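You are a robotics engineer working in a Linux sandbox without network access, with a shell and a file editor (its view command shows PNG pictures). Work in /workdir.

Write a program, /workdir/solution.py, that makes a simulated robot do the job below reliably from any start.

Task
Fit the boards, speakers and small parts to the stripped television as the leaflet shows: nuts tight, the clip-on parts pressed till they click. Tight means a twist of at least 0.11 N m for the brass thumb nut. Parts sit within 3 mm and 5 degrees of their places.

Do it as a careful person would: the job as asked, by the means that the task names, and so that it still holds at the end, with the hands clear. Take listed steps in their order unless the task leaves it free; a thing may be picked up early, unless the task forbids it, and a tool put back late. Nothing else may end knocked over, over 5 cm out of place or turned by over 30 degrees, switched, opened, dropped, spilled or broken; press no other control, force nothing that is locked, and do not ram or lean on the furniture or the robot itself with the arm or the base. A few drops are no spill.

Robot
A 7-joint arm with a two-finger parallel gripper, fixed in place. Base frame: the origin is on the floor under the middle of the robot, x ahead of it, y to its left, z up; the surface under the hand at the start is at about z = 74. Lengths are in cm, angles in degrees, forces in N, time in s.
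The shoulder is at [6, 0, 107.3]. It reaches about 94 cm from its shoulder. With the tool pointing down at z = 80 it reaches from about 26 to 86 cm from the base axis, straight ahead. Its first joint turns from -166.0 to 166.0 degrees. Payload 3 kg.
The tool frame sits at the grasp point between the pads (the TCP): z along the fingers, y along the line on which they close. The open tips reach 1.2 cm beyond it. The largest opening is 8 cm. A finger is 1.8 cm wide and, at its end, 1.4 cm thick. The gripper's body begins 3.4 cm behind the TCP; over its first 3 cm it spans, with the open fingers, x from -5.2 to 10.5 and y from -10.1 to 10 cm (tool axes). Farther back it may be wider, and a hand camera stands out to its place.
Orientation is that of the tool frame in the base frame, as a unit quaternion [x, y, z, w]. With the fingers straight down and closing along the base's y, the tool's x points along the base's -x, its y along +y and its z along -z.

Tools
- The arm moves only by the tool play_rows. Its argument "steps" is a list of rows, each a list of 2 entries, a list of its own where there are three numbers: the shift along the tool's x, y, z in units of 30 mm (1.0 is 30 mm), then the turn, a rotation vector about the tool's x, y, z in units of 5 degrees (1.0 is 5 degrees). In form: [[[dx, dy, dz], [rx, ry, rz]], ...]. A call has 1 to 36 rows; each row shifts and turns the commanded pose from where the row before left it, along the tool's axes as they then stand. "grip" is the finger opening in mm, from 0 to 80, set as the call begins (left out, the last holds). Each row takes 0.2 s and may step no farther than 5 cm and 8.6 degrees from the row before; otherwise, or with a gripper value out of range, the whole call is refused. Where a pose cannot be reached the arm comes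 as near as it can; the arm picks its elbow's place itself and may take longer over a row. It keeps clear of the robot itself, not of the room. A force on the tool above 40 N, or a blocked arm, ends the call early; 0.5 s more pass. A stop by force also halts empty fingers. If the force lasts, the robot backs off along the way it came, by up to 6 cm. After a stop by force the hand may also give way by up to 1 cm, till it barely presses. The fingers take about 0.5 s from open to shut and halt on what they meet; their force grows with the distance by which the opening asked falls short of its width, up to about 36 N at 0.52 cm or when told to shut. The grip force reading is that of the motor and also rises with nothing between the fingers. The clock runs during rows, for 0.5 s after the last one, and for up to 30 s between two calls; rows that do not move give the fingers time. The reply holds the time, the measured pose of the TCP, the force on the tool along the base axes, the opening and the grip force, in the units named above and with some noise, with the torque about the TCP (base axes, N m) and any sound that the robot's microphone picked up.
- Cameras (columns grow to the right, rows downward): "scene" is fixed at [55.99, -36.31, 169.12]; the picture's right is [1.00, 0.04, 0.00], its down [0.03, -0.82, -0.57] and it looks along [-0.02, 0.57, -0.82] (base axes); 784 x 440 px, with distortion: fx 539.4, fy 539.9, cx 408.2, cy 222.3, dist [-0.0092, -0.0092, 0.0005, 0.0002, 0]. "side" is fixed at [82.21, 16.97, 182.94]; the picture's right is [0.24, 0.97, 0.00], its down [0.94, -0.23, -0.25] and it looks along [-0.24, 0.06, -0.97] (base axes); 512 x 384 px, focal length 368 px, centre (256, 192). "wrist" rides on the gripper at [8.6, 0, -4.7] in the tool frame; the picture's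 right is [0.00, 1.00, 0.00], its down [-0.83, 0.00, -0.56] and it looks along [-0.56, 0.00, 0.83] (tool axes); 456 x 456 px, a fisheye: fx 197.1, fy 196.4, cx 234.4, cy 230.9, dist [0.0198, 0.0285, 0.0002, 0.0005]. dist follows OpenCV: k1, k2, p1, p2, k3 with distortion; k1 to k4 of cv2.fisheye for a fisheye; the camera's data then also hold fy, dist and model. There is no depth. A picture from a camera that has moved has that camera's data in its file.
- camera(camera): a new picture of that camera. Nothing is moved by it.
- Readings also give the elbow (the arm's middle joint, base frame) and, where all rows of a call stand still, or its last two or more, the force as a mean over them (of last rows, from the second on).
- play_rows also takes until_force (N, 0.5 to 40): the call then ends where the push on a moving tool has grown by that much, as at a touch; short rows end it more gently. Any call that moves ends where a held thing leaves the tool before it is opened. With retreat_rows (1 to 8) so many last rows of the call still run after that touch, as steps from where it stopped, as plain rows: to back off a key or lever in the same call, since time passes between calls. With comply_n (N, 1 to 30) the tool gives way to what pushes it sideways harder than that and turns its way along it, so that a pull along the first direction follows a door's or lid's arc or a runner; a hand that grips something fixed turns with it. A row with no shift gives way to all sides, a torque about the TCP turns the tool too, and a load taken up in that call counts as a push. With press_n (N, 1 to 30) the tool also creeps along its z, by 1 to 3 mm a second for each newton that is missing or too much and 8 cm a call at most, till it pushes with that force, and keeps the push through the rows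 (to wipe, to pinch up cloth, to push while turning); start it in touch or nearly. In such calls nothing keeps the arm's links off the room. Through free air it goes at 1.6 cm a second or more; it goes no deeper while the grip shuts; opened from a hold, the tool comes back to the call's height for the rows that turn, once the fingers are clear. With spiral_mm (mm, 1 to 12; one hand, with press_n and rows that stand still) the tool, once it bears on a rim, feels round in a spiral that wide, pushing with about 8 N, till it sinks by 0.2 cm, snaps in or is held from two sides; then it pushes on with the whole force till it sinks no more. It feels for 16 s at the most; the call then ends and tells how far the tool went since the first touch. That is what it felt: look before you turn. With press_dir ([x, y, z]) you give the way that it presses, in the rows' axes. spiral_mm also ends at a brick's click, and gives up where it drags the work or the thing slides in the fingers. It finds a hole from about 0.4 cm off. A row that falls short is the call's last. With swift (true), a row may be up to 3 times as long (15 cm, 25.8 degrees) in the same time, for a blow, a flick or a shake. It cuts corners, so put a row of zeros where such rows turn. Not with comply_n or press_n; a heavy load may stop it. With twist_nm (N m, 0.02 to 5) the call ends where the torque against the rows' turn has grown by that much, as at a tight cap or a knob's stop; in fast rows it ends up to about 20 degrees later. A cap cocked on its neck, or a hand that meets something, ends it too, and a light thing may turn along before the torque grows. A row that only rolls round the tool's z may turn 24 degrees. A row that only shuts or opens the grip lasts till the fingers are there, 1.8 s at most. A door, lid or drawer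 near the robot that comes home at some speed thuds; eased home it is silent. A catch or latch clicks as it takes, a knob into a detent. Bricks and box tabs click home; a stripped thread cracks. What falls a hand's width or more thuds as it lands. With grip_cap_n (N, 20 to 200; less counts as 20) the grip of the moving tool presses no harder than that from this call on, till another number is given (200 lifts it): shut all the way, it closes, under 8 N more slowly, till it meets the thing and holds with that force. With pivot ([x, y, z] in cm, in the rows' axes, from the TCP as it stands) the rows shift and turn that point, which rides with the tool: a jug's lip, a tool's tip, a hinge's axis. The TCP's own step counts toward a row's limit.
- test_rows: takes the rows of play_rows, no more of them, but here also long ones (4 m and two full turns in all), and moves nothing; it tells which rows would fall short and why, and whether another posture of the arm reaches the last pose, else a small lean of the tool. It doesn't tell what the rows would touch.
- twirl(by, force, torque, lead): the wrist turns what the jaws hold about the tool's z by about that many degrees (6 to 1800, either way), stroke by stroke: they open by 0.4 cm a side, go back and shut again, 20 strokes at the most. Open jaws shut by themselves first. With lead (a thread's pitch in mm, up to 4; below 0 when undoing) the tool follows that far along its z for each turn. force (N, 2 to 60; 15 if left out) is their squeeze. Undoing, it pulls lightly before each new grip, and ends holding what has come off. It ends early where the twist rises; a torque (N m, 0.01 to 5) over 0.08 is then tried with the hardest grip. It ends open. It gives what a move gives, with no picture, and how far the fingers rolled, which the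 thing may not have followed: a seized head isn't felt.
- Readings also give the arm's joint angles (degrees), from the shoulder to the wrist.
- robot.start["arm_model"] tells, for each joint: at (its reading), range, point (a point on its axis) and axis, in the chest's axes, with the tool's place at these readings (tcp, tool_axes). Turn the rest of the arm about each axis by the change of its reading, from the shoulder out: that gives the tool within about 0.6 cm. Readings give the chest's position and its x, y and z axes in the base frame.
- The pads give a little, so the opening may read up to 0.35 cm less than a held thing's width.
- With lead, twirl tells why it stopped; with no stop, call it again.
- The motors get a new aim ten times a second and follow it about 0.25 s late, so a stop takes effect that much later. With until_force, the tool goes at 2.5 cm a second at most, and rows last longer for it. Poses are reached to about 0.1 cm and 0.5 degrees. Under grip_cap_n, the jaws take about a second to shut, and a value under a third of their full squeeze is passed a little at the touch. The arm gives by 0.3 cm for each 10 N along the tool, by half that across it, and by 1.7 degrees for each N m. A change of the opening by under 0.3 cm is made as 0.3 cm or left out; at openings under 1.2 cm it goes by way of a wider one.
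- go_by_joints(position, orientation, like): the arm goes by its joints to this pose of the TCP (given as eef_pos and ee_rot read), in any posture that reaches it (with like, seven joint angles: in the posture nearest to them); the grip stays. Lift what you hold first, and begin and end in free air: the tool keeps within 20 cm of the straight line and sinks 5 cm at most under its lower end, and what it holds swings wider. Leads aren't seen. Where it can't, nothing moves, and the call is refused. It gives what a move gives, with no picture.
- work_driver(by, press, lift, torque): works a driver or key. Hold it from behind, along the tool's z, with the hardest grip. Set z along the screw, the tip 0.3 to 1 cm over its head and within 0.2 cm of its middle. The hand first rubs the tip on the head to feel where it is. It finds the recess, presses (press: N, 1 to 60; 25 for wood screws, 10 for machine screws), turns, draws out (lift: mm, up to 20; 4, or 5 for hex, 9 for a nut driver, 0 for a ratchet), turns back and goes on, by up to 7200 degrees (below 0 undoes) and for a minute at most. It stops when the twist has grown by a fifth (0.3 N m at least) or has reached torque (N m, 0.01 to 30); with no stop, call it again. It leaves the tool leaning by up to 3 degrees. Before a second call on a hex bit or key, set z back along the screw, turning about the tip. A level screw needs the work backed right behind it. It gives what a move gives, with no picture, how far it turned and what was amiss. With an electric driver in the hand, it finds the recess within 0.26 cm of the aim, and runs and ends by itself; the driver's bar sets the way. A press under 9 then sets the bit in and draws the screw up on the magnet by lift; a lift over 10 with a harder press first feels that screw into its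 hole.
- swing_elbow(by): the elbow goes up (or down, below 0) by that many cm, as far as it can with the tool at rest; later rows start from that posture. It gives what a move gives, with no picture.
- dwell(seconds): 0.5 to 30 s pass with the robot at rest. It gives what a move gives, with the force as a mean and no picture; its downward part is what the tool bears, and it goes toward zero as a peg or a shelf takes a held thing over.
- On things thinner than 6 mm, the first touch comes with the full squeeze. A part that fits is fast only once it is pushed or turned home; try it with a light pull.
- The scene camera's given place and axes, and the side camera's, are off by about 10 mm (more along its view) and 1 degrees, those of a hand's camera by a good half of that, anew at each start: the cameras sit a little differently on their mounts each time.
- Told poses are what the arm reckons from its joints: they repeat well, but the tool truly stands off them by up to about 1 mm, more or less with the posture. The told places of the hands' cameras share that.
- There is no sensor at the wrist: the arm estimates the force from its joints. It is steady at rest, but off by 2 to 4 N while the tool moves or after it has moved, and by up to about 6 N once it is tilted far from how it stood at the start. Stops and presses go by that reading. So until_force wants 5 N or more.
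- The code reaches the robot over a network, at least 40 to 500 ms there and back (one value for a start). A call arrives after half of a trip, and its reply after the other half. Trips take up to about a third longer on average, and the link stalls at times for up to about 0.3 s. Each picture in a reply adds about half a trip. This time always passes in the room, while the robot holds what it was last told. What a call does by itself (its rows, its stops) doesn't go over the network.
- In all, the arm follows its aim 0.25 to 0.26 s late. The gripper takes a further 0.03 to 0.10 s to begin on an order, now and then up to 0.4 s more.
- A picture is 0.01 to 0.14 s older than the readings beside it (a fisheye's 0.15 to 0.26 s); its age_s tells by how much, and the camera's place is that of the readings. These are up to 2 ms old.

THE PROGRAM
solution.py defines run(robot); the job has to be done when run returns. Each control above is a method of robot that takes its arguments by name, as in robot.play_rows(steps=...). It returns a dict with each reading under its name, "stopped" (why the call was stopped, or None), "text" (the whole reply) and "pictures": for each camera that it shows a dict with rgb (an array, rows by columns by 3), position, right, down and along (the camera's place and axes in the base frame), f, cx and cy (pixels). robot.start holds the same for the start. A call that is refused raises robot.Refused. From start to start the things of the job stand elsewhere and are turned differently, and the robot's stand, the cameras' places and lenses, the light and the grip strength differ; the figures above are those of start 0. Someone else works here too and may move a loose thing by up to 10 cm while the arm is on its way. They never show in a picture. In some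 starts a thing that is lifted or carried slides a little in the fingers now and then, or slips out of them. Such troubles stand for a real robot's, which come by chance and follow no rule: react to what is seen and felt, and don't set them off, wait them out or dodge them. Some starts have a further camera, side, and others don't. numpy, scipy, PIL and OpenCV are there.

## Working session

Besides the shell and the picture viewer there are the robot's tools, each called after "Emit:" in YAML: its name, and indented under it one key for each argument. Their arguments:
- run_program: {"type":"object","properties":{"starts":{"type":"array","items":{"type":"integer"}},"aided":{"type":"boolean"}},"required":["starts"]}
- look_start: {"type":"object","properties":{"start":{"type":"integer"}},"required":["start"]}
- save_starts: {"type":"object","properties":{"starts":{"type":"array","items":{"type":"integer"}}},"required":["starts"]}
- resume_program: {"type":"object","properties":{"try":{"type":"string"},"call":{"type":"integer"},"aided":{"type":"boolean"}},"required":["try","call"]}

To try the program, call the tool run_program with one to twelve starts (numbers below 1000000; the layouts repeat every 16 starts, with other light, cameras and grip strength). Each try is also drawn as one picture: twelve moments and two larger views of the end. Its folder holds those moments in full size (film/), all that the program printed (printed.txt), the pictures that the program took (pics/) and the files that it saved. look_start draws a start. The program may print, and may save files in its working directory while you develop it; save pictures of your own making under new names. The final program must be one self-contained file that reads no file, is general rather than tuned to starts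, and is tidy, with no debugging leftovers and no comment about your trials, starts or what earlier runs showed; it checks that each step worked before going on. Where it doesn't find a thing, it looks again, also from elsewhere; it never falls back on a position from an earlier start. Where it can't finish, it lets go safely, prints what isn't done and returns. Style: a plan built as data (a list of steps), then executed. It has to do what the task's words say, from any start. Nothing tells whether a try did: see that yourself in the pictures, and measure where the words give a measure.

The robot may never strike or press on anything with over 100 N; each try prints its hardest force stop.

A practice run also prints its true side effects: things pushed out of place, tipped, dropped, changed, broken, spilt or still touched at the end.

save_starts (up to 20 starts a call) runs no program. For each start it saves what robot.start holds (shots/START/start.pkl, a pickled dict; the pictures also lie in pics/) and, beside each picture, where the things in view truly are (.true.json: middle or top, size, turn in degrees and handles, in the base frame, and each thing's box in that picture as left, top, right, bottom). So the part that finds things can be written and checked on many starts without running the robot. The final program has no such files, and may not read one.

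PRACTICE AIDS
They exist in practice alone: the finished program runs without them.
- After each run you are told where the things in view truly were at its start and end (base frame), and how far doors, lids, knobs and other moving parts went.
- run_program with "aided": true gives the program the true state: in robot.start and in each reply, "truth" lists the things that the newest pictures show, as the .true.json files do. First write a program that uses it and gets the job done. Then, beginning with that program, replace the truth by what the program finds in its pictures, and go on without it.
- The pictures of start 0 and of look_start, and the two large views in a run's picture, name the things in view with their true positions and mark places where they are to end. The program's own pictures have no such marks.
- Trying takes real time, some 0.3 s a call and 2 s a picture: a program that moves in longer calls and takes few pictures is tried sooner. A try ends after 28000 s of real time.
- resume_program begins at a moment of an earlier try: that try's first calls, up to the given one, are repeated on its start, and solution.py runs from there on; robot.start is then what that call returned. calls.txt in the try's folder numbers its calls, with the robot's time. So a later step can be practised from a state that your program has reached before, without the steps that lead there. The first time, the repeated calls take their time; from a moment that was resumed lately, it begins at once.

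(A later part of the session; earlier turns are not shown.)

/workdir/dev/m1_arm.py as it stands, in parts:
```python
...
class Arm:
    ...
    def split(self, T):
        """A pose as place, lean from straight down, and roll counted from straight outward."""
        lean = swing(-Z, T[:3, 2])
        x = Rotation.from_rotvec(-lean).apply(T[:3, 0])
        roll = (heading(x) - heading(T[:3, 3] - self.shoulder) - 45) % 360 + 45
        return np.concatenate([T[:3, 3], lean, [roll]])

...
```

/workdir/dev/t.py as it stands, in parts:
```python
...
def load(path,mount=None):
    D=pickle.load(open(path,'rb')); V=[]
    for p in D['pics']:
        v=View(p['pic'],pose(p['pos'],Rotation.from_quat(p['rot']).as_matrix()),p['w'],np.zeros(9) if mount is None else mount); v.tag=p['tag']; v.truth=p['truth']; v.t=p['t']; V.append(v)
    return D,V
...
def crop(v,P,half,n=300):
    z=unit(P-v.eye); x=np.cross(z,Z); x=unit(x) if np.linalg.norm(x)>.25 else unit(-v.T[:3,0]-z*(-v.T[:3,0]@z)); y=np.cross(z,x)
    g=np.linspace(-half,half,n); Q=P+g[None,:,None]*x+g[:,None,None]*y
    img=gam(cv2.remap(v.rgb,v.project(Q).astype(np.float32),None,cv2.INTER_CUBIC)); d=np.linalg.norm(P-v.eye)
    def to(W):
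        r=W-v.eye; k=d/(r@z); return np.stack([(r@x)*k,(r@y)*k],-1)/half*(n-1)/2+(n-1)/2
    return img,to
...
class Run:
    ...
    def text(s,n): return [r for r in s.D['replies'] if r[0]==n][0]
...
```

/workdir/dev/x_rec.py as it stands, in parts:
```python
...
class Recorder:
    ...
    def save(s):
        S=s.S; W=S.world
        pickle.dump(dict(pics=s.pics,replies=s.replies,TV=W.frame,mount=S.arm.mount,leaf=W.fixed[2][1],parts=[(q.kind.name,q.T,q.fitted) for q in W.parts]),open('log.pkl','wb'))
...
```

```bash
cd /workdir; sed -n 1560,1900p solution.py
```

```text
            if relief.clearance(apply(T, points), self.clutter) > 1.2 and arm.linkage.strain(T) < 0.7:
                return T
        raise Trouble("there is no place to look from")

    def look_from(self, T):
        self.travel(T, **({} if self.held else dict(grip=80)))
        return self.arm.look()

    def look_round(self, spot, distance, count, views=(), slants=(45, 33)):
        """Views of a spot from several sides."""
        views = list(views)
        while len(views) < count:
            views.append(self.look_from(self.vantage(spot, distance, views, slants)))
        return views

    def find_chassis(self):
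        """The rough pose of the chassis as the fixed camera shows it or, if that is unclear, the hand's camera."""
        arm = self.arm
        afar = spot_chassis([Overview(arm.robot.camera(camera="scene")["pictures"]["scene"])])
        views, outward = [arm.look()], heading(afar[1][:3, 3] - arm.shoulder)
        for aside in (0, -30, 30, None):
            score, frame = max(afar, spot_chassis(views), key=lambda pair: pair[0])
            if score > (0.6 if aside is None else 1.3):
                return frame
            if aside is not None:
                place = arm.shoulder * (1, 1, 0) + turn(Z, outward + aside) @ (45, 0, 108)
                arm.go(pose(place, downward(outward + aside + 180)), rest=REST)
                views.append(arm.look())
        raise Trouble("the television is nowhere to be seen")

    def look_over(self, frame, u, v, height, yaw=0, tilt=(0, 0, 0)):
        """A view from over a point of the chassis's plane toward its back, if the arm gets there."""
        axes = downward(yaw - 90)
        T = frame @ pose((u, v, height) - axes @ CAMERA, axes @ Rotation.from_rotvec(tilt, degrees=True).as_matrix())
        if self.arm.linkage.strain(T) > 1.5:
            return []
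        return [self.look_from(T)]

    def get_bearings(self):
        """Find the chassis, feel its height and calibrate the camera on it; gives the views that this took."""
        arm = self.arm
        frame = self.find_chassis()
        self.world = World(frame)
        views = self.look_over(frame, 0, -18, 32)
        frame = spot_chassis(views)[1] if views else frame
        self.world = World(frame)
        for u in (-19, 0, 19):
            views += self.look_over(frame, u, -18, 22)
        self.world.find_leaflet(views)
        for place in CALIBRATION_PLACES:
            views += self.look_over(frame, *place)
        over = frame @ pose((11.5, -6.5, TIP + 1.5), downward(-90))
        self.travel(raised(over, 3), rest=0, grip=0)
        arm.go(over, rest=3)
        touched = not arm.go(raised(over, -4), step=0.1, until_force=6)
        frame = raised(frame, arm.tool[2, 3] - TIP - frame[2, 3])
        arm.go(raised(over, 3))
        trials = [calibrate(views, frame @ pose(back * Y)) for back in (0, -1.2, 1.2, 2.4)]
        mount, seen = max(trials, key=lambda trial: trial[1].share)
        if not touched or seen.share < 0.3:
            raise Trouble("the camera could not be calibrated on the chassis")
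        arm.mount, self.world = mount, World(seen.T)
        for view in views:
            view.correct(mount)
        self.world.find_leaflet(views[:4])
        return views[:4]

    def keep_up(self, views):
        """Update the chassis's pose from some views or, if it has been shifted, from afar; whether they sufficed."""
        world = self.world
        if world.follow_chassis(views):
            return True
        views = [view for u in (0, -12, 12) for view in self.look_over(world.frame, u, -18, 28)]
        rough = spot_chassis(views)[1]
        rough = raised(rough, world.frame[2, 3] - rough[2, 3])
        if not world.follow_chassis(views) and not world.follow_chassis(views, rough):
            raise Trouble("the chassis is no longer where it was")
        return False

    def survey(self, whole=False):
        """Views of the two ends of the bench, or of all of it."""
        frame, views = self.world.frame, []
        for u in (-19, 0, 19) if whole else ():
            views += self.look_over(frame, u, -18, 22)
        for side in (1, -1):
            views += self.look_over(frame, 38 * side, -18, 22)
            views += self.look_round(apply(frame, (36 * side, 7, 0)), 23, 1, slants=(15, 0))
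        return views


# the camera's place over the chassis, and the turn and tilt of the tool
CALIBRATION_PLACES = [(0, -4, 20, -80), (0, -12, 20, 0, (25, 0, 0)), (0, -12, 20, 0, (-25, 0, 0)),
                      (0, -8, 20, 0, (0, 25, 0)), (0, -4, 20, 80), (-11, -7, 12), (11, -7, 12)]


# ---------------------------------------------------------------- keeping track of the parts

LIKELY = 0.45   # the score of a part's pose that will do if no better turns up


class Finder(Scout):
    """Knows where the loose parts lie, and looks for them again when they are not there."""

    def __init__(self, robot):
        super().__init__(robot)
        self.views = []   # the latest close views

    def enter(self, kinds, views):
        """Enter a part for each of a list of kinds, the bulkiest first, where the views suggest that it lies."""
        world = self.world
        for kind in sorted(dict.fromkeys(kinds), key=lambda kind: -kind.solid.bulk):
            count = kinds.count(kind)
            seen = [s.T for s in world.search(kind, views, count + 6) if self.within_reach(s.centre)]
            world.parts += [Part(kind, T) for T in (seen + [None] * count)[:count]]

    def take_stock(self, kinds, views):
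        """Find out where the parts lie. The larger ones could be in the hand's way, so each gets a close look."""
        self.enter([kind for kind in kinds if kind.solid.bulk > 8], views)
        for again, part in itertools.product((False, True), self.world.parts):
            if part.T is None or not again:
                with contextlib.suppress(Trouble):
                    self.locate(part)
        self.enter([kind for kind in kinds if kind.solid.bulk <= 8], views)

    def within_reach(self, spot):
        return np.linalg.norm((spot - self.arm.shoulder)[:2]) < 95

    def look_at(self, part, count=3, views=()):
        return self.look_round(part.centre, 9.5 + 1.1 * part.kind.solid.radius, count, views)

    def inspect(self, part):
        """Look closely where a part is thought to be; gives the score of the pose found, 0 if there is none."""
        self.views = []
        for count in (3, 4, 5):
            self.views = self.look_at(part, count, self.views)
            best, score, margin = self.world.identify(part, self.views)
            if score < 0.35 or best.share < 0.15:
                return 0
            part.T = best.T
            if not self.world.vacant(part.kind, part.centre):
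                return score / 2
            if margin > 0.05 and score > LIKELY and best.share > 0.22:
                break
        return score * (best.share > 0.22)

    def leads(self, part):
        """Poses at which a part may be, from ever wider searches; those beside one that was tried come last."""
        world, kind = self.world, part.kind
        if part.T is not None:
            last = part.centre
            yield part.T
            wider = self.views + self.look_round(last, 22, 2, slants=(33, 15))
            yield from [s.T for s in world.search(kind, wider, 6, [part], last, 14) if s.share > 0.1][:2]
        views = self.survey(whole=True)
        found, tried = [s for s in world.search(kind, views, 10, [part]) if self.within_reach(s.centre)], []
        for _ in found[:4]:
            seen = max(found, key=lambda s: all(np.linalg.norm(s.centre - other.centre) > 8 for other in tried))
            found.remove(seen)
            tried.append(seen)
            yield seen.T

    def locate(self, part, doubt=0):
        """Find a part and its exact pose; the more doubt there is, the better a pose must score to end the search."""
        highest, likeliest = LIKELY, None
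        for T in self.leads(part):
            part.T = T
            score = self.inspect(part)
            if score > part.kind.sure + doubt:
                return self.refine_neighbours(part)
            if score > highest:
                highest, likeliest = score, part.T
        part.T = likeliest
        if likeliest is None:
            raise Trouble(f"the {part.kind.name} is nowhere to be found")

    def refine_neighbours(self, part):
        """Use the close views of a part for the poses of the loose parts round it."""
        for other in self.world.parts:
            if other is not part and other.T is not None and not other.fitted:
                if other.kind.solid.distance(apply(inverse(other.T), [part.centre]))[0] < part.kind.solid.radius + 4.5:
                    best, score, _ = self.world.identify(other, self.views)
                    if score > LIKELY and best.share > 0.15:
                        other.T = best.T


# ---------------------------------------------------------------- taking parts up and putting them down

STANDOFF = 3   # from here the hand comes at a part along its fingers
TOUCH = 6      # the least force that tells of a touch
LIGHT = 4      # the force with which to feel round without tipping a long, thin part
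EMPTY = 0.15   # an opening under this holds nothing
SEEN = 0.2     # the share of its edges that a part shows at the least where it is


class Handler(Finder):
    """Takes parts, puts them down and turns them upright."""

    def __init__(self, robot):
        super().__init__(robot)
        self.way = self.width = None   # by which the held part was taken, and the opening then

    def feel(self):
        if self.held and self.arm.opening < EMPTY:
            raise Trouble(f"the {self.held.kind.name} slipped out of the fingers")

    def check_hold(self):
        """The pads sink in more when a part slides toward their tips; out of a deep grip that is too far to go on."""
        self.feel()
        pinch = self.way.grip.pinch
        depth = TIP - apply(self.in_hand, pinch.mid + pinch.face)[:, 2].min()
        if self.arm.opening < self.width - 0.025 and depth > 1.1:
            self.in_hand = raised(self.in_hand, depth - 0.6)
            raise Trouble(f"the {self.held.kind.name} has slid down between the fingers")

    def move(self, goal, **options):
        """A short straight move; whether it got there."""
        arrived = self.arm.go(goal, **options)
        self.feel()
        return arrived

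    def creep(self, goal):
        """Come down to a pose in short moves, each of which steers out what the joints' friction has left."""
        for left in (0.6, 0.3, 0):
            self.move(raised(goal, left))

    def pick(self, part, way):
        """Take a part with the grip of a way and lift it; False, with the hand drawn back, if it is fast."""
        arm, kind, grip = self.arm, part.kind, way.grip
        self.travel(way.start @ grip.G @ pose(-STANDOFF * Z), grip=round(10 * grip.opening, 1))
        spread = np.array([0.05, 0.05, 0.03, 0.3, 0.3, 1])
        seen = fit([arm.look()], kind.solid, way.start, self.world.scene(part), spread, about=pose(part.centre))
        if seen.share < 0.12:
            raise Trouble(f"the {kind.name} is no longer where it was")
        goal, back = seen.T @ grip.G, arm.tool
        for left in (1.8, 0.7, 0):
            if not arm.go(goal @ pose(-left * Z), step=0.3, until_force=TOUCH + 2) and gap(arm.tool, goal)[0] > 0.25:
                arm.go(back)
                part.failures.append(goal)
                raise Trouble(f"the fingers met something on their way to the {kind.name}")
        arm.grip(0)
        if not max(grip.pinch.width - 0.3, EMPTY) < arm.opening < grip.pinch.width + 0.15:
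            arm.grip(grip.opening)
            arm.go(back)
            part.failures.append(goal)
            raise Trouble(f"the fingers did not shut on the {kind.name} as meant")
        off = inverse(arm.tool) @ goal
        self.in_hand = pose(off[:3, 3] * (1, 0, 1)) @ inverse(grip.G)
        self.held, self.width, taken = part, arm.opening, arm.tool
        self.way = way._replace(start=taken @ self.in_hand)
        if not self.move(raised(taken, 2.5), step=0.5, until_force=2 * TOUCH) and gap(arm.tool, taken)[0] < 1.5:
            self.move(taken)
            self.let_go()
            return False
        self.check_hold()
        return True

    def see_held(self, view):
        """Correct the held part's pose in the hand: it may have slid along the fingers or swung between them."""
        self.feel()
        part, scene = self.held, self.world.scene(self.held)
        spread, fits = np.array([0.03, 0.04, 0.06, 0.4, 1.2, 0.4]), []
        for slide, swung in itertools.product((0, 0.2, -0.2, 0.45, -0.45), (0, 5, -5, 11, -11)):
            T = view.tool @ pose(slide * Z, turn(Y, swung)) @ self.in_hand
            seen = fit([view], part.kind.solid, T, scene, spread, (3, 2), about=view.tool)
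            fits.append((seen.share * (1 - 0.25 * abs(slide)) / (1.5 if swung else 1), seen))
        best = max(fits, key=lambda pair: pair[0])[1]
        if best.share > SEEN:
            self.in_hand = inverse(view.tool) @ best.T
        part.T = view.tool @ self.in_hand

    def let_go(self):
        """Open the fingers and draw them back."""
        arm, part = self.arm, self.held
        part.T, self.held = arm.tool @ self.in_hand, None
        arm.grip(self.way.grip.opening)
        arm.go(arm.tool @ pose(-STANDOFF * Z), step=0.8)

    def set_down(self, T):
        """Put the held part down in a pose on the bench."""
        goal = T @ inverse(self.in_hand)
        self.travel(raised(goal, 1.9), rest=2)
        self.creep(raised(goal, 1.2))
        self.move(raised(goal, -1.5), step=0.15, until_force=TOUCH)
        if self.arm.tool[2, 3] > goal[2, 3] + 0.7:
            self.arm.press(LIGHT, spiral_mm=3)
        self.let_go()

    def topple(self, part, path, opening):
        """Push a lying part over onto its foot."""
        self.travel(raised(path[0], STANDOFF), rest=2, grip=round(10 * opening, 1))
        if self.move(path[0], step=0.3, until_force=TOUCH + 2):
            self.arm.play([row for A, B in zip(path, path[1:]) for row in self.arm.rows([B], 0.5, 8, start=A)])
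            part.T = shifted(part.T, (path[-1] - path[1])[:3, 3] * (1, 1, 0))
        self.move(raised(self.arm.tool, STANDOFF))

    def push(self, part):
        """Push a part that cannot be taken to where it can; whether there was a way to."""
        arm, plan = self.arm, Planner(self.world, self.arm.linkage, part).to_push()
        if plan:
            start, shift = plan
            self.travel(raised(start, 2), rest=2, grip=0)
            if self.move(start, step=0.2, until_force=TOUCH + 2):
                self.move(shifted(start, shift), step=0.4, until_force=2 * TOUCH)
                part.T = shifted(part.T, (arm.tool - start)[:3, 3] * (1, 1, 0))
            else:
                part.failures.append(start)
            self.move(raised(arm.tool, STANDOFF))
        return bool(plan)

    def regain(self):
        """After a mishap: lift the hand, and put back what it still holds or note where that fell."""
        arm, part = self.arm, self.held
        if part and arm.opening < EMPTY:
            part.T, self.held = arm.tool @ self.in_hand, None
            skin = apply(part.T, part.kind.skin)
            part.T = raised(part.T, (self.world.floor(skin) - skin[:, 2]).max())
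        arm.go(raised(arm.tool, 2))
        if self.held:
            try:
                self.see_held(self.look_from(raised(self.way.start, 2.5) @ inverse(self.in_hand)))
                self.set_down(self.way.start)
            except Trouble:
                if arm.opening > EMPTY:
                    arm.go(raised(arm.tool, -12), step=0.4, until_force=TOUCH)
                self.let_go()

    def shift(self, part, way):
        if not self.pick(part, way):
            raise Trouble(f"the {part.kind.name} does not come up")
        try:
            self.set_down(way.goal)
        except Trouble:
            part.failures.append(way.start @ way.grip.G)
            raise

    def bring_on(self, part, near):
        """Turn a part more upright or put it out in the open; whether there was a way to."""
        planner = Planner(self.world, self.arm.linkage, part)
        way, nudge = planner.to_bench(near), planner.to_topple()
        if nudge and not (way and turns_left(way.goal) < turns_left(way.start) - 0.3):
            self.topple(part, *nudge)
```

```bash
cd /workdir; sed -n 1900,2193p solution.py
```

```text
            self.topple(part, *nudge)
        elif way:
            self.shift(part, way)
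        return bool(way or nudge)

    def make_room(self, part, room):
        """Take away the nearest loose part that lies within some room round a part; whether there was one."""
        def away(other):
            return other.kind.solid.distance(apply(inverse(other.T), [part.centre]))[0] - part.kind.solid.radius

        others = [p for p in self.world.parts if p is not part and p.T is not None and not p.fitted and away(p) < room]
        for other in sorted((p for p in others if p.kind is not SOCKET_PLATE), key=away):
            self.locate(other)
            if away(other) > room or self.bring_on(other, self.world.frame[:3, 3]):
                part.failures.clear()
                return True
        return False


# ---------------------------------------------------------------- fitting parts

PUSHES = (12, 18, 24, 30)   # the forces with which a clip is tried in turn
TIPPED = 2.6                # degrees from which a part has tipped on a rim
GIVE = 0.03                 # by which the arm yields for each newton
PITCH, THREAD = 0.07, 0.4   # of a nut's thread, and how far the nut goes down it
TWISTS = (0.18, 0.18, 0.18, 0.18, 0.16, 0.14)   # N m, asked for in turn; the last ones are for a weak grip
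NUT_GRIP = 2.05             # the TCP's height over a nut's foot at which the fingers clear the board's parts


def is_down(kind, off):
    """Whether a part that stands off its seat by some pose is down and level, as far as pictures can tell."""
    return off[2, 3] < 0.17 and angle(off[:3, 2], Z) < (2 if kind.folds else 5)


class Fitter(Handler):
    """Fits parts to the chassis."""

    def seat_of(self, step):
        return self.world.chassis @ pose(step.place)

    def hover(self, step, axes):
        """Bring the held part over its seat, turned by `axes` on it, and look.

        Gives the tool's pose with the part seated, and the height over that at which the part would meet a rim.
        """
        for _ in range(2):
            goal = self.seat_of(step) @ pose(axes=axes)
            rim = -min(self.world.relief(self.held).clearance(apply(goal, step.kind.skin)), 0)
            view = self.look_from(raised(goal, rim + 1.3) @ inverse(self.in_hand))
            self.check_hold()
            self.see_held(view)
            if self.keep_up([view]):
                return self.seat_of(step) @ pose(axes=axes) @ inverse(self.in_hand), rim
        raise Trouble(f"the chassis does not show past the {step.kind.name}")

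    def lower(self, goal, rim, doubt, search):
        """Lower the held part and feel round while it stands higher than `doubt`.

        Gives its height over its seat, which is infinite if it has come down beside that.
        """
        arm = self.arm
        self.creep(raised(goal, rim + 0.3))
        self.move(raised(goal, -0.6), step=0.12, until_force=TOUCH)
        before, height = math.inf, arm.tool[2, 3] - goal[2, 3]
        while doubt < height < before - 0.2 and not arm.clicked and gap(arm.tool, goal)[1] < TIPPED:
            arm.press(LIGHT if self.held.kind is SOCKET_PLATE and height > rim - 0.5 else 9, spiral_mm=search)
            self.feel()
            before, height = height, arm.tool[2, 3] - goal[2, 3]
        strayed = np.linalg.norm(((arm.tool - goal) @ self.in_hand)[:2, 3])
        return height if strayed < 0.55 else math.inf

    def dip(self):
        """The way toward which the held part has tipped on a rim, if it has: the opening lies that way."""
        self.see_held(self.arm.look())
        up = self.held.T[:3, 2]
        return unit(up * (1, 1, 0)) * (angle(up, Z) > TIPPED)

    def ease(self):
        """Take the push off the tool."""
        self.move(raised(self.arm.tool, GIVE * max(self.arm.force[2] - 3, 0)))

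    def push_home(self, step):
        """Press ever harder till a clip clicks; a part without one is just pressed down."""
        arm = self.arm
        for force in PUSHES if step.hold == CLIP else PUSHES[:1]:
            if not arm.clicked:
                arm.press(force)
        if step.hold == CLIP and not arm.clicked:
            arm.go(raised(arm.tool, -6 * GIVE), step=0.06, rest=3)
        self.ease()

    def start_thread(self):
        """Turn a nut that sits on its stud by most of a turn; whether it then holds against a light pull."""
        arm = self.arm
        arm.roll(90, pace=12, press_n=TOUCH, pivot=self.in_hand[:3, 3].tolist())
        self.ease()
        turned = arm.tool
        self.move(raised(turned, 0.9), step=0.1, until_force=TOUCH + 1)
        holds = arm.tool[2, 3] - turned[2, 3] < 0.65
        if holds:
            self.move(turned)
        return holds

    def seat(self, step, way):
        """Put the held part in its place, and press or screw it on; whether it clicked or came tight."""
        arm = self.arm
        axes = self.world.chassis[:3, :3].T @ way.goal[:3, :3]
        if step.hold == SCREW:
            axes = turn(Z, 335 - arm.split(way.goal @ way.grip.G)[6]) @ axes
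        aside = np.zeros(3)
        for search, doubt in ((3, 0.23), (4, 0.1), (6, 0.1), (3, 0.1)):
            arm.sounds.clear()
            goal, rim = self.hover(step, axes)
            goal = shifted(goal, aside)
            if step.hold == SCREW:
                if self.lower(goal, rim, doubt + 0.24, search) < THREAD + 0.3 and self.start_thread():
                    self.let_go()
                    return self.tighten(step, THREAD - 0.05)
            elif self.lower(goal, rim, doubt, search) < max(0.33, rim / 3) or arm.clicked:
                self.push_home(step)
                self.let_go()
                return arm.clicked
            aside += 0.15 * self.dip()
            self.move(raised(arm.tool, rim + 1.3 + goal[2, 3] - arm.tool[2, 3]), step=0.4)
        raise Trouble(f"the {step.kind.name} does not go into its place")

    def thumb(self, step, part):
        """Press a part that sits in its place home with the shut fingers."""
        arm, solid = self.arm, part.kind.solid
        top = apply(part.T, Z * solid.top(np.zeros(3))) + TIP * Z
        goals = [pose(top, downward(heading(part.T[:3, 0]) + yaw)) for yaw in (0, 90, 180, 270)]
        goal = min(goals, key=arm.linkage.strain)
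        self.travel(raised(goal, 1.5), rest=2, grip=0)
        self.creep(raised(goal, 0.4))
        self.move(raised(goal, -1), step=0.12, until_force=TOUCH)
        self.push_home(step)
        self.move(raised(arm.tool, STANDOFF), step=0.8)

    def tighten(self, step, height):
        """Twirl a nut that stands at some height on its stud till it is tight, then try it with the hardest grip.

        Gives whether the twist rose to that of a tight nut.
        """
        arm, tight = self.arm, False
        for twist_asked in TWISTS:
            place = self.seat_of(step)[:3, 3] + (height + NUT_GRIP) * Z
            goal = pose(place, downward(heading(place - arm.shoulder) + 280))
            self.travel(raised(goal, 1.5), rest=2, grip=26)
            self.creep(goal)
            stroke = dict(by=180, force=60) if tight else dict(by=1080, force=15 if height else 60)
            reply = arm.read(arm.robot.twirl(lead=10 * PITCH, torque=twist_asked, **stroke))
            height = max(height - PITCH * abs(reply.get("fingers rolled", 0)) / 360, 0)
            self.world.follow_chassis([arm.look()])
            self.move(raised(arm.tool, STANDOFF), step=0.8)
            arm.roll(-100, pace=20)
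            rose = "torque" in (reply["stopped"] or "")
            if reply["stopped"] and (tight or not rose):
                break
            tight = tight or rose
        return tight

    def measure(self, step, part):
        """Look at a seat from two sides, and from two more unless the part is plainly down in it.

        Gives how the part stands off its seat, or None if it is not in there.
        """
        kind, left = part.kind, inverse(self.seat_of(step)) @ part.T
        twin = min(kind.twins(np.eye(4)), key=lambda T: gap(T, left)[1])
        part.T, part.fitted = self.seat_of(step) @ twin, True
        guesses = [twin, raised(twin, 0.35), left] + [pose(axes=turn(Z, 180))] * (kind.folds == 1)
        views, spread = [], np.array([0.15] * 3 + [3] * 3)
        for count in (2, 4):
            views = self.look_at(part, count, views)
            self.keep_up(views)
            seat, scene = self.seat_of(step), self.world.scene(part)
            fits = [fit(views, kind.solid, seat @ T, scene, spread, (5, 3, 2)) for T in guesses]
            seen = max(fits, key=lambda f: f.share)
            off = inverse(seat) @ seen.T @ inverse(twin)
            near = np.linalg.norm(off[:2, 3]) < 0.25 and off[2, 3] < THREAD + 0.1 and kind.apart(seen.T, seat)[1] < 8
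            there = near and max(seen.share, 0.65 * seen.trace) > SEEN
            if there and is_down(kind, off):
                break
        if there:
            return off
        part.T = seen.T if seen.share > SEEN else seat @ left
        return None

    def secure(self, step, part, fast):
        """See that a part that was left in its place is there and fast, and finish it if it is not fast yet."""
        for tries_left in (2, 1, 0):
            off = self.measure(step, part)
            if off is None:
                break
            down = is_down(part.kind, off)
            if {CLIP: fast, SCREW: fast and down, REST_ON: down}[step.hold]:
                return
            if tries_left and step.hold == SCREW:
                fast = self.tighten(step, max(off[2, 3], 0))
            elif tries_left:
                self.thumb(step, part)
                fast = self.arm.clicked
        part.fitted = False
        raise Trouble(f"the {part.kind.name} does not sit fast in its place")

    def advance(self, step, doubt):
        """Do the next thing that a step needs: fit a part, or get one ready for that. Whether the step is done."""
        seat = self.seat_of(step)

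        def effort(part):
            return math.inf if part.T is None else 3 * turns_left(part.T) + math.dist(part.centre, seat[:3, 3]) / 50

        for part in sorted((p for p in self.world.parts if p.kind is step.kind and not p.fitted), key=effort):
            self.locate(part, doubt)
            if part.failures and self.make_room(part, 3):
                return False
            way = Planner(self.world, self.arm.linkage, part).to_seat(seat, 5 if step.hold == SCREW else 25)
            if way:
                fast = self.seat(step, way) if self.pick(part, way) else step.hold == CLIP
                self.secure(step, part, fast)
                return True
            if self.bring_on(part, seat[:3, 3]) or self.make_room(part, 6) or self.push(part):
                return False
        raise Trouble(f"there is no way to take the {step.kind.name}")

    def carry_out(self, step):
        """Work at a step till it is done, beginning afresh after a mishap."""
        troubles = []
        for _ in range(16):
            try:
                if self.advance(step, 0.15 * max(len(troubles) - 1, 0)):
                    return
            except Exception as trouble:
                print(f"Mishap: {trouble}.")
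                troubles.append(str(trouble))
                self.regain()
                if len(troubles) == 8:
                    break
        raise Trouble(troubles[-1] if troubles else f"the {step.kind.name} could not be turned upright")

    def prepare(self, kinds):
        """Learn where the chassis and the parts are, looking a second time if the first does not tell."""
        arm = self.arm
        try:
            views = self.get_bearings()
        except Trouble:
            arm.mount = np.zeros(9)
            arm.go(raised(arm.tool, max(self.home[2, 3] - arm.tool[2, 3], 0)), self.home, rest=REST, grip=80)
            views = self.get_bearings()
        self.take_stock(kinds, views + self.survey())

    def withdraw(self):
        """Put down what the hand holds, and take the hand up and away from the work."""
        if self.held:
            self.regain()
        if self.world:
            self.look_over(self.world.frame, 0, -14, 26)


# ---------------------------------------------------------------- the plan

REST_ON, CLIP, SCREW = "rests", "clicks", "is screwed tight"
Step = collections.namedtuple("Step", "kind place hold")   # the place is in the chassis's frame
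PLAN = [
    *(Step(SPACER, (x, y, 0), REST_ON) for x, y in STUDS),
    Step(MAIN_BOARD, (10, 1.4, 1.2), REST_ON),
    *(Step(NUT, (x, y, 1.36), SCREW) for x, y in STUDS),
    Step(SOCKET_PLATE, (18.6, 1.4, 0), CLIP),
    Step(HEAT_SINK, (9.2, 2.2, 1.47), CLIP),
    Step(INLET, (-17, -5.5, 0), CLIP),
    Step(SUPPLY_BOARD, (-12.8, 2.2, 0.92), CLIP),
    Step(TIMING_BOARD, (-2, 5.2, 0.4), REST_ON),
    Step(SHIELD, (-2, 5.2, 0), CLIP),
    Step(SPEAKER, (-12, -10.4, 0), CLIP),
    Step(SPEAKER, (12, -10.4, 0), CLIP),
    Step(SADDLE, (-7, -5.8, 0), CLIP),
    Step(SADDLE, (-0.5, -4, 0), CLIP),
    Step(KEY_BLOCK, (0, -10.6, 0), CLIP),
]


def run(robot):
    fitter, left = Fitter(robot), list(PLAN)
    try:
        fitter.prepare([step.kind for step in PLAN])
        while left:
            fitter.carry_out(left[0])
            left.pop(0)
        print("All parts are fitted.")
    except Exception as trouble:
        print(f"Stopped: {trouble}. Not fitted: {', '.join(step.kind.name for step in left)}.")
    try:
        fitter.withdraw()
    except Exception as trouble:
        print(f"The hand could not be taken clear: {trouble}.")
```

```bash
cd /workdir; ls runs | tail -40; ls runs/029_start113 | head; cat dev/lg.py | head -40
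```

```text
024_start29
024_start30
024_start31
026_start102
026_start110
026_start22
026_start26
027_start105
027_start113
027_start115
027_start22
028_start113
028_start115
029_start113
029_start12
029_start22
029_start29
029_start30
029_start32
029_start34
029_start35
029_start36
029_start37
029_start39
029_start40
030_start12
031_start12
032_start12
033_start200
033_start201
033_start202
033_start203
033_start204
033_start205
033_start206
033_start207
033_start208
033_start209
033_start210
033_start211
calls.txt
dev.txt
film
film.png
log.pkl
pics
printed.txt
solution.py
"lg.py run [from step [to step]] : compact dev log"
import sys,re,glob
for d in sorted(glob.glob('/workdir/runs/'+sys.argv[1])):
    s=open(d+'/dev.txt').read()
    s=re.sub(r'\n(eef_pos|ee_rot|contact_force|mean force|moment|gripper_width|finger_force|joint angles|elbow|chest \w+):.*','',s)
    s=re.sub(r'\n(fingers rolled|strokes|stopped|sound\w*)',r' \1',s)
    s=re.sub(r'"joints allow[^\]]*\],? ?','',s); s=re.sub(r"'stopped in row \d+': (\"[^\"]*\"|'[^']*'),? ?",'',s); s=re.sub(r"'mean force': \[[^\]]*\],? ?",'',s)
    s=s.replace(": the force on the tool changed by as much as was asked; the commanded pose now lies on the row's line, as far along as the tool got",'').replace('stopped in row','stop').replace('{}','').replace('the twist at the wrist rose to the torque asked for','TORQUE')
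    s=s.replace(': it sank and bears again, or is held from two sides; the commanded pose is now the measured one',' SANK').replace("'the tool went since the first touch':",'went').replace("{'spiral_mm': 3}",'sp'); s=re.sub(r"'stops so far': '[^']*',? ?",'',s).replace('{}','')
    s=re.sub(r': the (twist|torque)[^{(\n]*',' TW ',s)
    s=re.sub(r' +',' ',s).replace('[ ','[').replace(' ]',']').replace('-0. ','0 ').replace('0. ','0 ').replace(' 0.',' .').replace('-0.','-.').replace('[0.','[.')
    a=int(sys.argv[2]) if len(sys.argv)>2 else 0; b=int(sys.argv[3]) if len(sys.argv)>3 else 99; k=-1; pat=sys.argv[4] if len(sys.argv)>4 else ''
    print('#',d.split('/')[-1])
    for l in s.splitlines():
        m=re.match(r' ?\d+ \d+ == (\d+)',l)
        if m: k=int(m[1])
        if a<=k<=b and (m or re.search(pat,l)): print(l.strip()[:300])
```

```bash
cd /workdir; python dev/lg.py '029_start3*' 5 8 twirl | head -70 | cut -c1-260; python - <<'E'
import pickle
L=pickle.load(open('/workdir/runs/029_start113/log.pkl','rb'))
print(type(L), len(L))
for e in L:
    s=str(e)
    if 'twirl' in s[:200]:
        print(s[:1800]); break
E
```

```text
# 029_start30
252 548 == 5 thumb nut 877
282 663 twirl [-.01 -.01 -.35] .35 74.9 F[2. -1. 1.] w2.43 {'fingers rolled': 1080.0, 'strokes': 7}
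290 728 twirl [-.08 .01 -.24] .14 13.3 F[0 -1. 2.] w2.34 TORQUE {'fingers rolled': 873.0, 'strokes': 7}
298 749 twirl [-.01 -.06 .02] 0 -67.8 F[2. -2. .] w2.4 TORQUE {'fingers rolled': 17.0, 'strokes': 2}
305 759 == 6 thumb nut 1336
336 875 twirl [-.04 -.05 -.35] .35 76.0 F[1. 0 .] w2.43 {'fingers rolled': 1080.0, 'strokes': 7}
344 948 twirl [.02 -.03 -.11] .14 15.1 F[0 -1. 1.] w2.4 TORQUE {'fingers rolled': 870.0, 'strokes': 8}
352 970 twirl [.02 -.13 .06] 0 -64.4 F[3. -1. 2.] w2.49 TORQUE {'fingers rolled': 22.0, 'strokes': 2}
359 979 == 7 thumb nut 1741
411 1133 twirl [.04 -.06 -.26] .35 75.3 F[1. -1. .] w2.43 {'fingers rolled': 1080.0, 'strokes': 7}
419 1198 twirl [-.03 0 -.19] .14 13.5 F[0 -1. 1.] w2.34 TORQUE {'fingers rolled': 864.0, 'strokes': 7}
427 1217 twirl [-.03 -.02 -.01] 0 -65.2 F[-1. 0 2.] w2.4 TORQUE {'fingers rolled': 12.0, 'strokes': 2}
434 1227 == 8 thumb nut 2066
488 1386 twirl [-.01 -.08 -.18] .35 75.1 F[1. -1. 1.] w2.43 {'fingers rolled': 1080.0, 'strokes': 7}
496 1470 twirl [0 -.06 -.16] .14 -17.7 F[0 -1. 3.] w2.4 TORQUE {'fingers rolled': 1028.0, 'strokes': 9}
504 1494 twirl [-.04 -.08 -.02] 0 -48.9 F[0 0 2.] w2.4 TORQUE {'fingers rolled': 60.0, 'strokes': 2}
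# 029_start32
242 522 == 5 thumb nut 860
273 642 twirl [-.02 -.01 -.16] .35 75.0 F[-1. 0 1.] w2.42 {'fingers rolled': 1080.0, 'strokes': 7}
281 709 twirl [.01 .01 -.15] .14 18.1 F[-2. 0 -.] w2.32 TORQUE {'fingers rolled': 880.0, 'strokes': 7}
289 730 twirl [-.02 .03 -.01] 0 -65.2 F[-1. -1. -2.] w2.48 TORQUE {'fingers rolled': 22.0, 'strokes': 2}
296 740 == 6 thumb nut 1356
327 861 twirl [-.1 0 -.01] .35 74.8 F[0 0 2.] w2.42 {'fingers rolled': 1080.0, 'strokes': 7}
335 929 twirl [.03 -.09 -.11] .14 64.0 F[0 -2. -.] w2.39 TORQUE {'fingers rolled': 888.0, 'strokes': 7}
343 949 twirl [.02 0 .01] 0 -81.5 F[0 1. 1.] w2.37 TORQUE {'fingers rolled': 2.0, 'strokes': 2}
350 959 == 7 thumb nut 1738
381 1083 twirl [-.01 .01 -.13] .35 74.4 F[1. 0 -1.] w2.44 {'fingers rolled': 1080.0, 'strokes': 7}
389 1165 twirl [-.01 -.1 .01] .14 -19.3 F[0 -1. 1.] w2.39 TORQUE {'fingers rolled': 955.0, 'strokes': 9}
397 1186 twirl [.03 .01 .03] 0 -60.4 F[0 0 2.] w2.37 TORQUE {'fingers rolled': 21.0, 'strokes': 2}
404 1196 == 8 thumb nut 2051
434 1312 twirl [-.05 .03 -.13] .35 74.2 F[-1. 0 1.] w2.42 {'fingers rolled': 1080.0, 'strokes': 7}
442 1395 twirl [-.01 -.07 -.02] .14 -22.8 F[0 0 2.] w2.39 TORQUE {'fingers rolled': 954.0, 'strokes': 9}
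450 1416 twirl [.04 -.04 -.02] 0 -67.0 F[1. 1. .] w2.48 TORQUE {'fingers rolled': 15.0, 'strokes': 2}
# 029_start34
234 501 == 5 thumb nut 829
264 609 twirl [-.01 .03 -.2] .35 74.3 F[-1. -1. 3.] w2.42 {'fingers rolled': 1080.0, 'strokes': 7}
272 676 twirl [.1 -.07 -.21] .14 51.4 F[-1. -2. 2.] w2.42 TORQUE {'fingers rolled': 924.0, 'strokes': 7}
280 695 twirl [-.01 -.01 .01] 0 -66.6 F[0 -2. 3.] w2.39 TORQUE {'fingers rolled': 11.0, 'strokes': 2}
287 705 == 6 thumb nut 1285
318 819 twirl [-.1 -.01 -.19] .35 74.7 F[1. 0 2.] w2.42 {'fingers rolled': 1080.0, 'strokes': 7}
326 883 twirl [.05 -.07 -.09] .14 10.5 F[0 1. 2.] w2.32 TORQUE {'fingers rolled': 873.0, 'strokes': 7}
334 902 twirl [-.04 0 .08] 0 -69.7 F[2. 0 2.] w2.39 TORQUE {'fingers rolled': 2.0, 'strokes': 2}
341 912 == 7 thumb nut 1648
371 1018 twirl [.03 -.07 -.15] .35 76.4 F[0 -2. .] w2.42 {'fingers rolled': 1080.0, 'strokes': 7}
379 1084 twirl [.03 -.11 -.22] .14 75.6 F[-1. -1. 2.] w2.42 TORQUE {'fingers rolled': 924.0, 'strokes': 7}
387 1104 twirl [.01 0 .03] 0 -79.9 F[2. -1. 3.] w2.3 TORQUE {'fingers rolled': 2.0, 'strokes': 2}
394 1113 == 8 thumb nut 1917
424 1230 twirl [-.06 .04 -.21] .35 75.0 F[1. -1. 4.] w2.42 {'fingers rolled': 1080.0, 'strokes': 7}
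432 1296 twirl [.01 -.06 -.14] .14 48.3 F[1. -2. 2.] w2.39 TORQUE {'fingers rolled': 866.0, 'strokes': 7}
440 1316 twirl [-.06 -.05 .03] 0 -68.0 F[1. -2. 4.] w2.39 TORQUE {'fingers rolled': 17.0, 'strokes': 2}
# 029_start35
233 504 == 5 thumb nut 855
263 618 twirl [.03 -.08 -.11] .35 73.8 F[0 0 1.] w2.51 {'fingers rolled': 1080.0, 'strokes': 7}
271 685 twirl [.01 -.02 -.04] .14 73.6 F[-1. 0 1.] w2.51 TORQUE {'fingers rolled': 931.0, 'strokes': 7}
279 705 twirl [0 .02 .01] 0 -75.5 F[0 -1. .] w2.38 TORQUE {'fingers rolled': 2.0, 'strokes': 2}
286 715 == 6 thumb nut 1283
317 832 twirl [-.05 -.09 -.19] .35 75.1 F[1. 0 1.] w2.41 {'fingers rolled': 1080.0, 'strokes': 7}
325 896 twirl [-.01 -.01 -.06] .14 -.1 F[0 1. 2.] w2.34 TORQUE {'fingers rolled': 854.0, 'strokes': 7}
333 915 twirl [-.01 .04 -.02] 0 -80.7 F[0 0 .] w2.28 TORQUE {'fingers rolled': 2.0, 'strokes': 2}
340 924 == 7 thumb nut 1639
370 1032 twirl [.03 -.01 -.07] .35 77.2 F[0 -1. .] w2.41 {'fingers rolled': 1080.0, 'strokes': 7}
378 1109 twirl [.01 -.05 -.16] .14 16.6 F[1. 0 2.] w2.41 TORQUE {'fingers rolled': 1006.0, 'strokes': 8}
386 1130 twirl [.03 -.05 .02] 0 -60.4 F[0 0 .] w2.48 TORQUE {'fingers rolled': 18.0, 'strokes': 2}
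393 1140 == 8 thumb nut 1926
423 1251 twirl [.01 -.02 -.1] .35 75.5 F[2. -1. -.] w2.41 {'fingers rolled': 1080.0, 'strokes': 7}
431 1316 twirl [-.05 -.05 -.12] .14 11.6 F[2. -1. 1.] w2.34 TORQUE {'fingers rolled': 865.0, 'strokes': 7}
439 1335 twirl [-.01 -.05 -.02] 0 -68.6 F[0 -1. 1.] w2.38 TORQUE {'fingers rolled': 12.0, 'strokes': 2}
# 029_start36
292 688 == 5 thumb nut 1117
<class 'dict'> 6Exception ignored on flushing sys.stdout:
BrokenPipeError: [Errno 32] Broken pipe
```

```bash
cd /workdir; for s in 200 202 206 209 210 211; do echo == $s; awk '{$1="";$2="";print}' runs/033_start$s/calls.txt | sort | uniq -c; ls runs/033_start$s/pics/*.png | wc -l; grep twirl runs/033_start$s/calls.txt | tr '\n' ';'; echo; done; cat runs/033_start211/pics/987_wrist.json 2>/dev/null| head -c 600; ls runs/033_start211/pics | sed 's/_.*//' | sort -n | uniq | tr '\n' ' '
```

```text
== 200
    264   s camera
      1   s go_by_joints
    785   s play_rows
      5   s swing_elbow
     12   s twirl
267
295 750.2 s twirl;303 835.5 s twirl;311 856.6 s twirl;349 993.2 s twirl;357 1061.1 s twirl;365 1082.2 s twirl;443 1313.5 s twirl;451 1382.9 s twirl;459 1405.6 s twirl;610 1816.2 s twirl;618 1884.1 s twirl;626 1906.5 s twirl;
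== 202
    235   s camera
    633   s play_rows
      2   s swing_elbow
     12   s twirl
238
295 734.1 s twirl;303 801.1 s twirl;311 822.0 s twirl;349 955.2 s twirl;357 1020.8 s twirl;365 1041.8 s twirl;422 1221.9 s twirl;430 1287.7 s twirl;438 1309.0 s twirl;496 1487.0 s twirl;504 1564.1 s twirl;512 1585.8 s twirl;
== 206
    251   s camera
    735   s play_rows
      2   s swing_elbow
     14   s twirl
254
311 707.4 s twirl;319 778.6 s twirl;327 798.1 s twirl;335 816.4 s twirl;374 949.7 s twirl;382 1020.7 s twirl;390 1042.0 s twirl;398 1060.3 s twirl;436 1184.4 s twirl;444 1268.0 s twirl;452 1287.4 s twirl;512 1459.2 s twirl;520 1532.8 s twirl;528 1552.8 s twirl;
== 209
    234   s camera
    654   s play_rows
      1   s swing_elbow
     13   s twirl
237
263 608.6 s twirl;271 679.3 s twirl;279 699.0 s twirl;287 717.0 s twirl;325 841.0 s twirl;333 921.9 s twirl;341 941.1 s twirl;391 1091.8 s twirl;399 1156.8 s twirl;407 1177.7 s twirl;444 1298.5 s twirl;452 1363.5 s twirl;460 1383.1 s twirl;
== 210
    241   s camera
    656   s play_rows
      1   s swing_elbow
     13   s twirl
244
271 642.9 s twirl;279 708.3 s twirl;287 728.4 s twirl;325 857.4 s twirl;333 933.6 s twirl;341 954.1 s twirl;378 1075.5 s twirl;386 1150.8 s twirl;394 1171.3 s twirl;456 1345.6 s twirl;464 1414.9 s twirl;472 1435.4 s twirl;480 1454.7 s twirl;
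== 211
    248   s camera
    693   s play_rows
      1   s swing_elbow
     14   s twirl
251
280 689.4 s twirl;288 756.0 s twirl;296 776.6 s twirl;334 907.9 s twirl;342 974.4 s twirl;350 995.6 s twirl;387 1122.9 s twirl;395 1195.5 s twirl;403 1217.4 s twirl;411 1237.8 s twirl;448 1367.5 s twirl;456 1445.3 s twirl;464 1467.0 s twirl;472 1488.3 s twirl;
000 001 002 004 007 009 012 014 017 019 022 024 027 029 038 040 043 045 048 050 053 056 058 061 063 066 069 072 074 077 079 082 084 087 089 091 094 096 098 101 103 105 108 110 112 115 117 119 122 124 126 129 136 148 150 152 154 157 159 167 179 181 183 185 188 190 197 208 210 213 215 217 219 227 237 239 242 244 246 248 258 260 262 264 273 283 285 287 290 292 294 302 320 329 337 341 343 345 348 350 352 360 378 387 395 399 401 403 405 407 410 417 434 443 451 459 463 465 467 470 472 474 481 498 507 515 523 527 529 531 533 535 537 545 557 559 561 563 565 567 574 586 588 590 592 594 596 611 614 616 618 620 635 637 639 641 648 650 652 654 656 658 660 674 676 678 680 688 690 692 694 701 714 716 718 720 722 724 731 744 746 748 750 752 754 761 771 773 775 777 779 781 789 802 804 806 808 810 812 819 831 833 835 837 840 842 849 861 863 865 867 869 875 877 879 881 896 898 900 902 909 920 922 924 926 928 930 944 946 948 951 958 970 972 974 976 978 980 982 984 986 988 990 992 994 1003 1013 1015 1017 
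```

```bash
cd /workdir; cat > dev/sheet.py <<'E'
"sheet.py run from to out : contact sheet of wrist pictures"
import sys,glob,re
from PIL import Image,ImageDraw
run,a,b,out=sys.argv[1],int(sys.argv[2]),int(sys.argv[3]),sys.argv[4]
size=int(sys.argv[5]) if len(sys.argv)>5 else 200
fs=sorted((int(f.split('/')[-1].split('_')[0]),f) for f in glob.glob(f'/workdir/runs/{run}/pics/*wrist.png'))
fs=[(n,f) for n,f in fs if a<=n<=b]
c=1400//size
W=Image.new('RGB',(c*size,(len(fs)+c-1)//c*size))
for i,(n,f) in enumerate(fs):
    im=Image.open(f).crop((84,60,384,360)).resize((size,size),Image.LANCZOS); ImageDraw.Draw(im).text((3,3),str(n),fill='yellow')
    W.paste(im,(i%c*size,i//c*size))
W.save(out)
E
python dev/sheet.py 033_start211 500 725 v/s211.png 175
```

```text
(no output)
```

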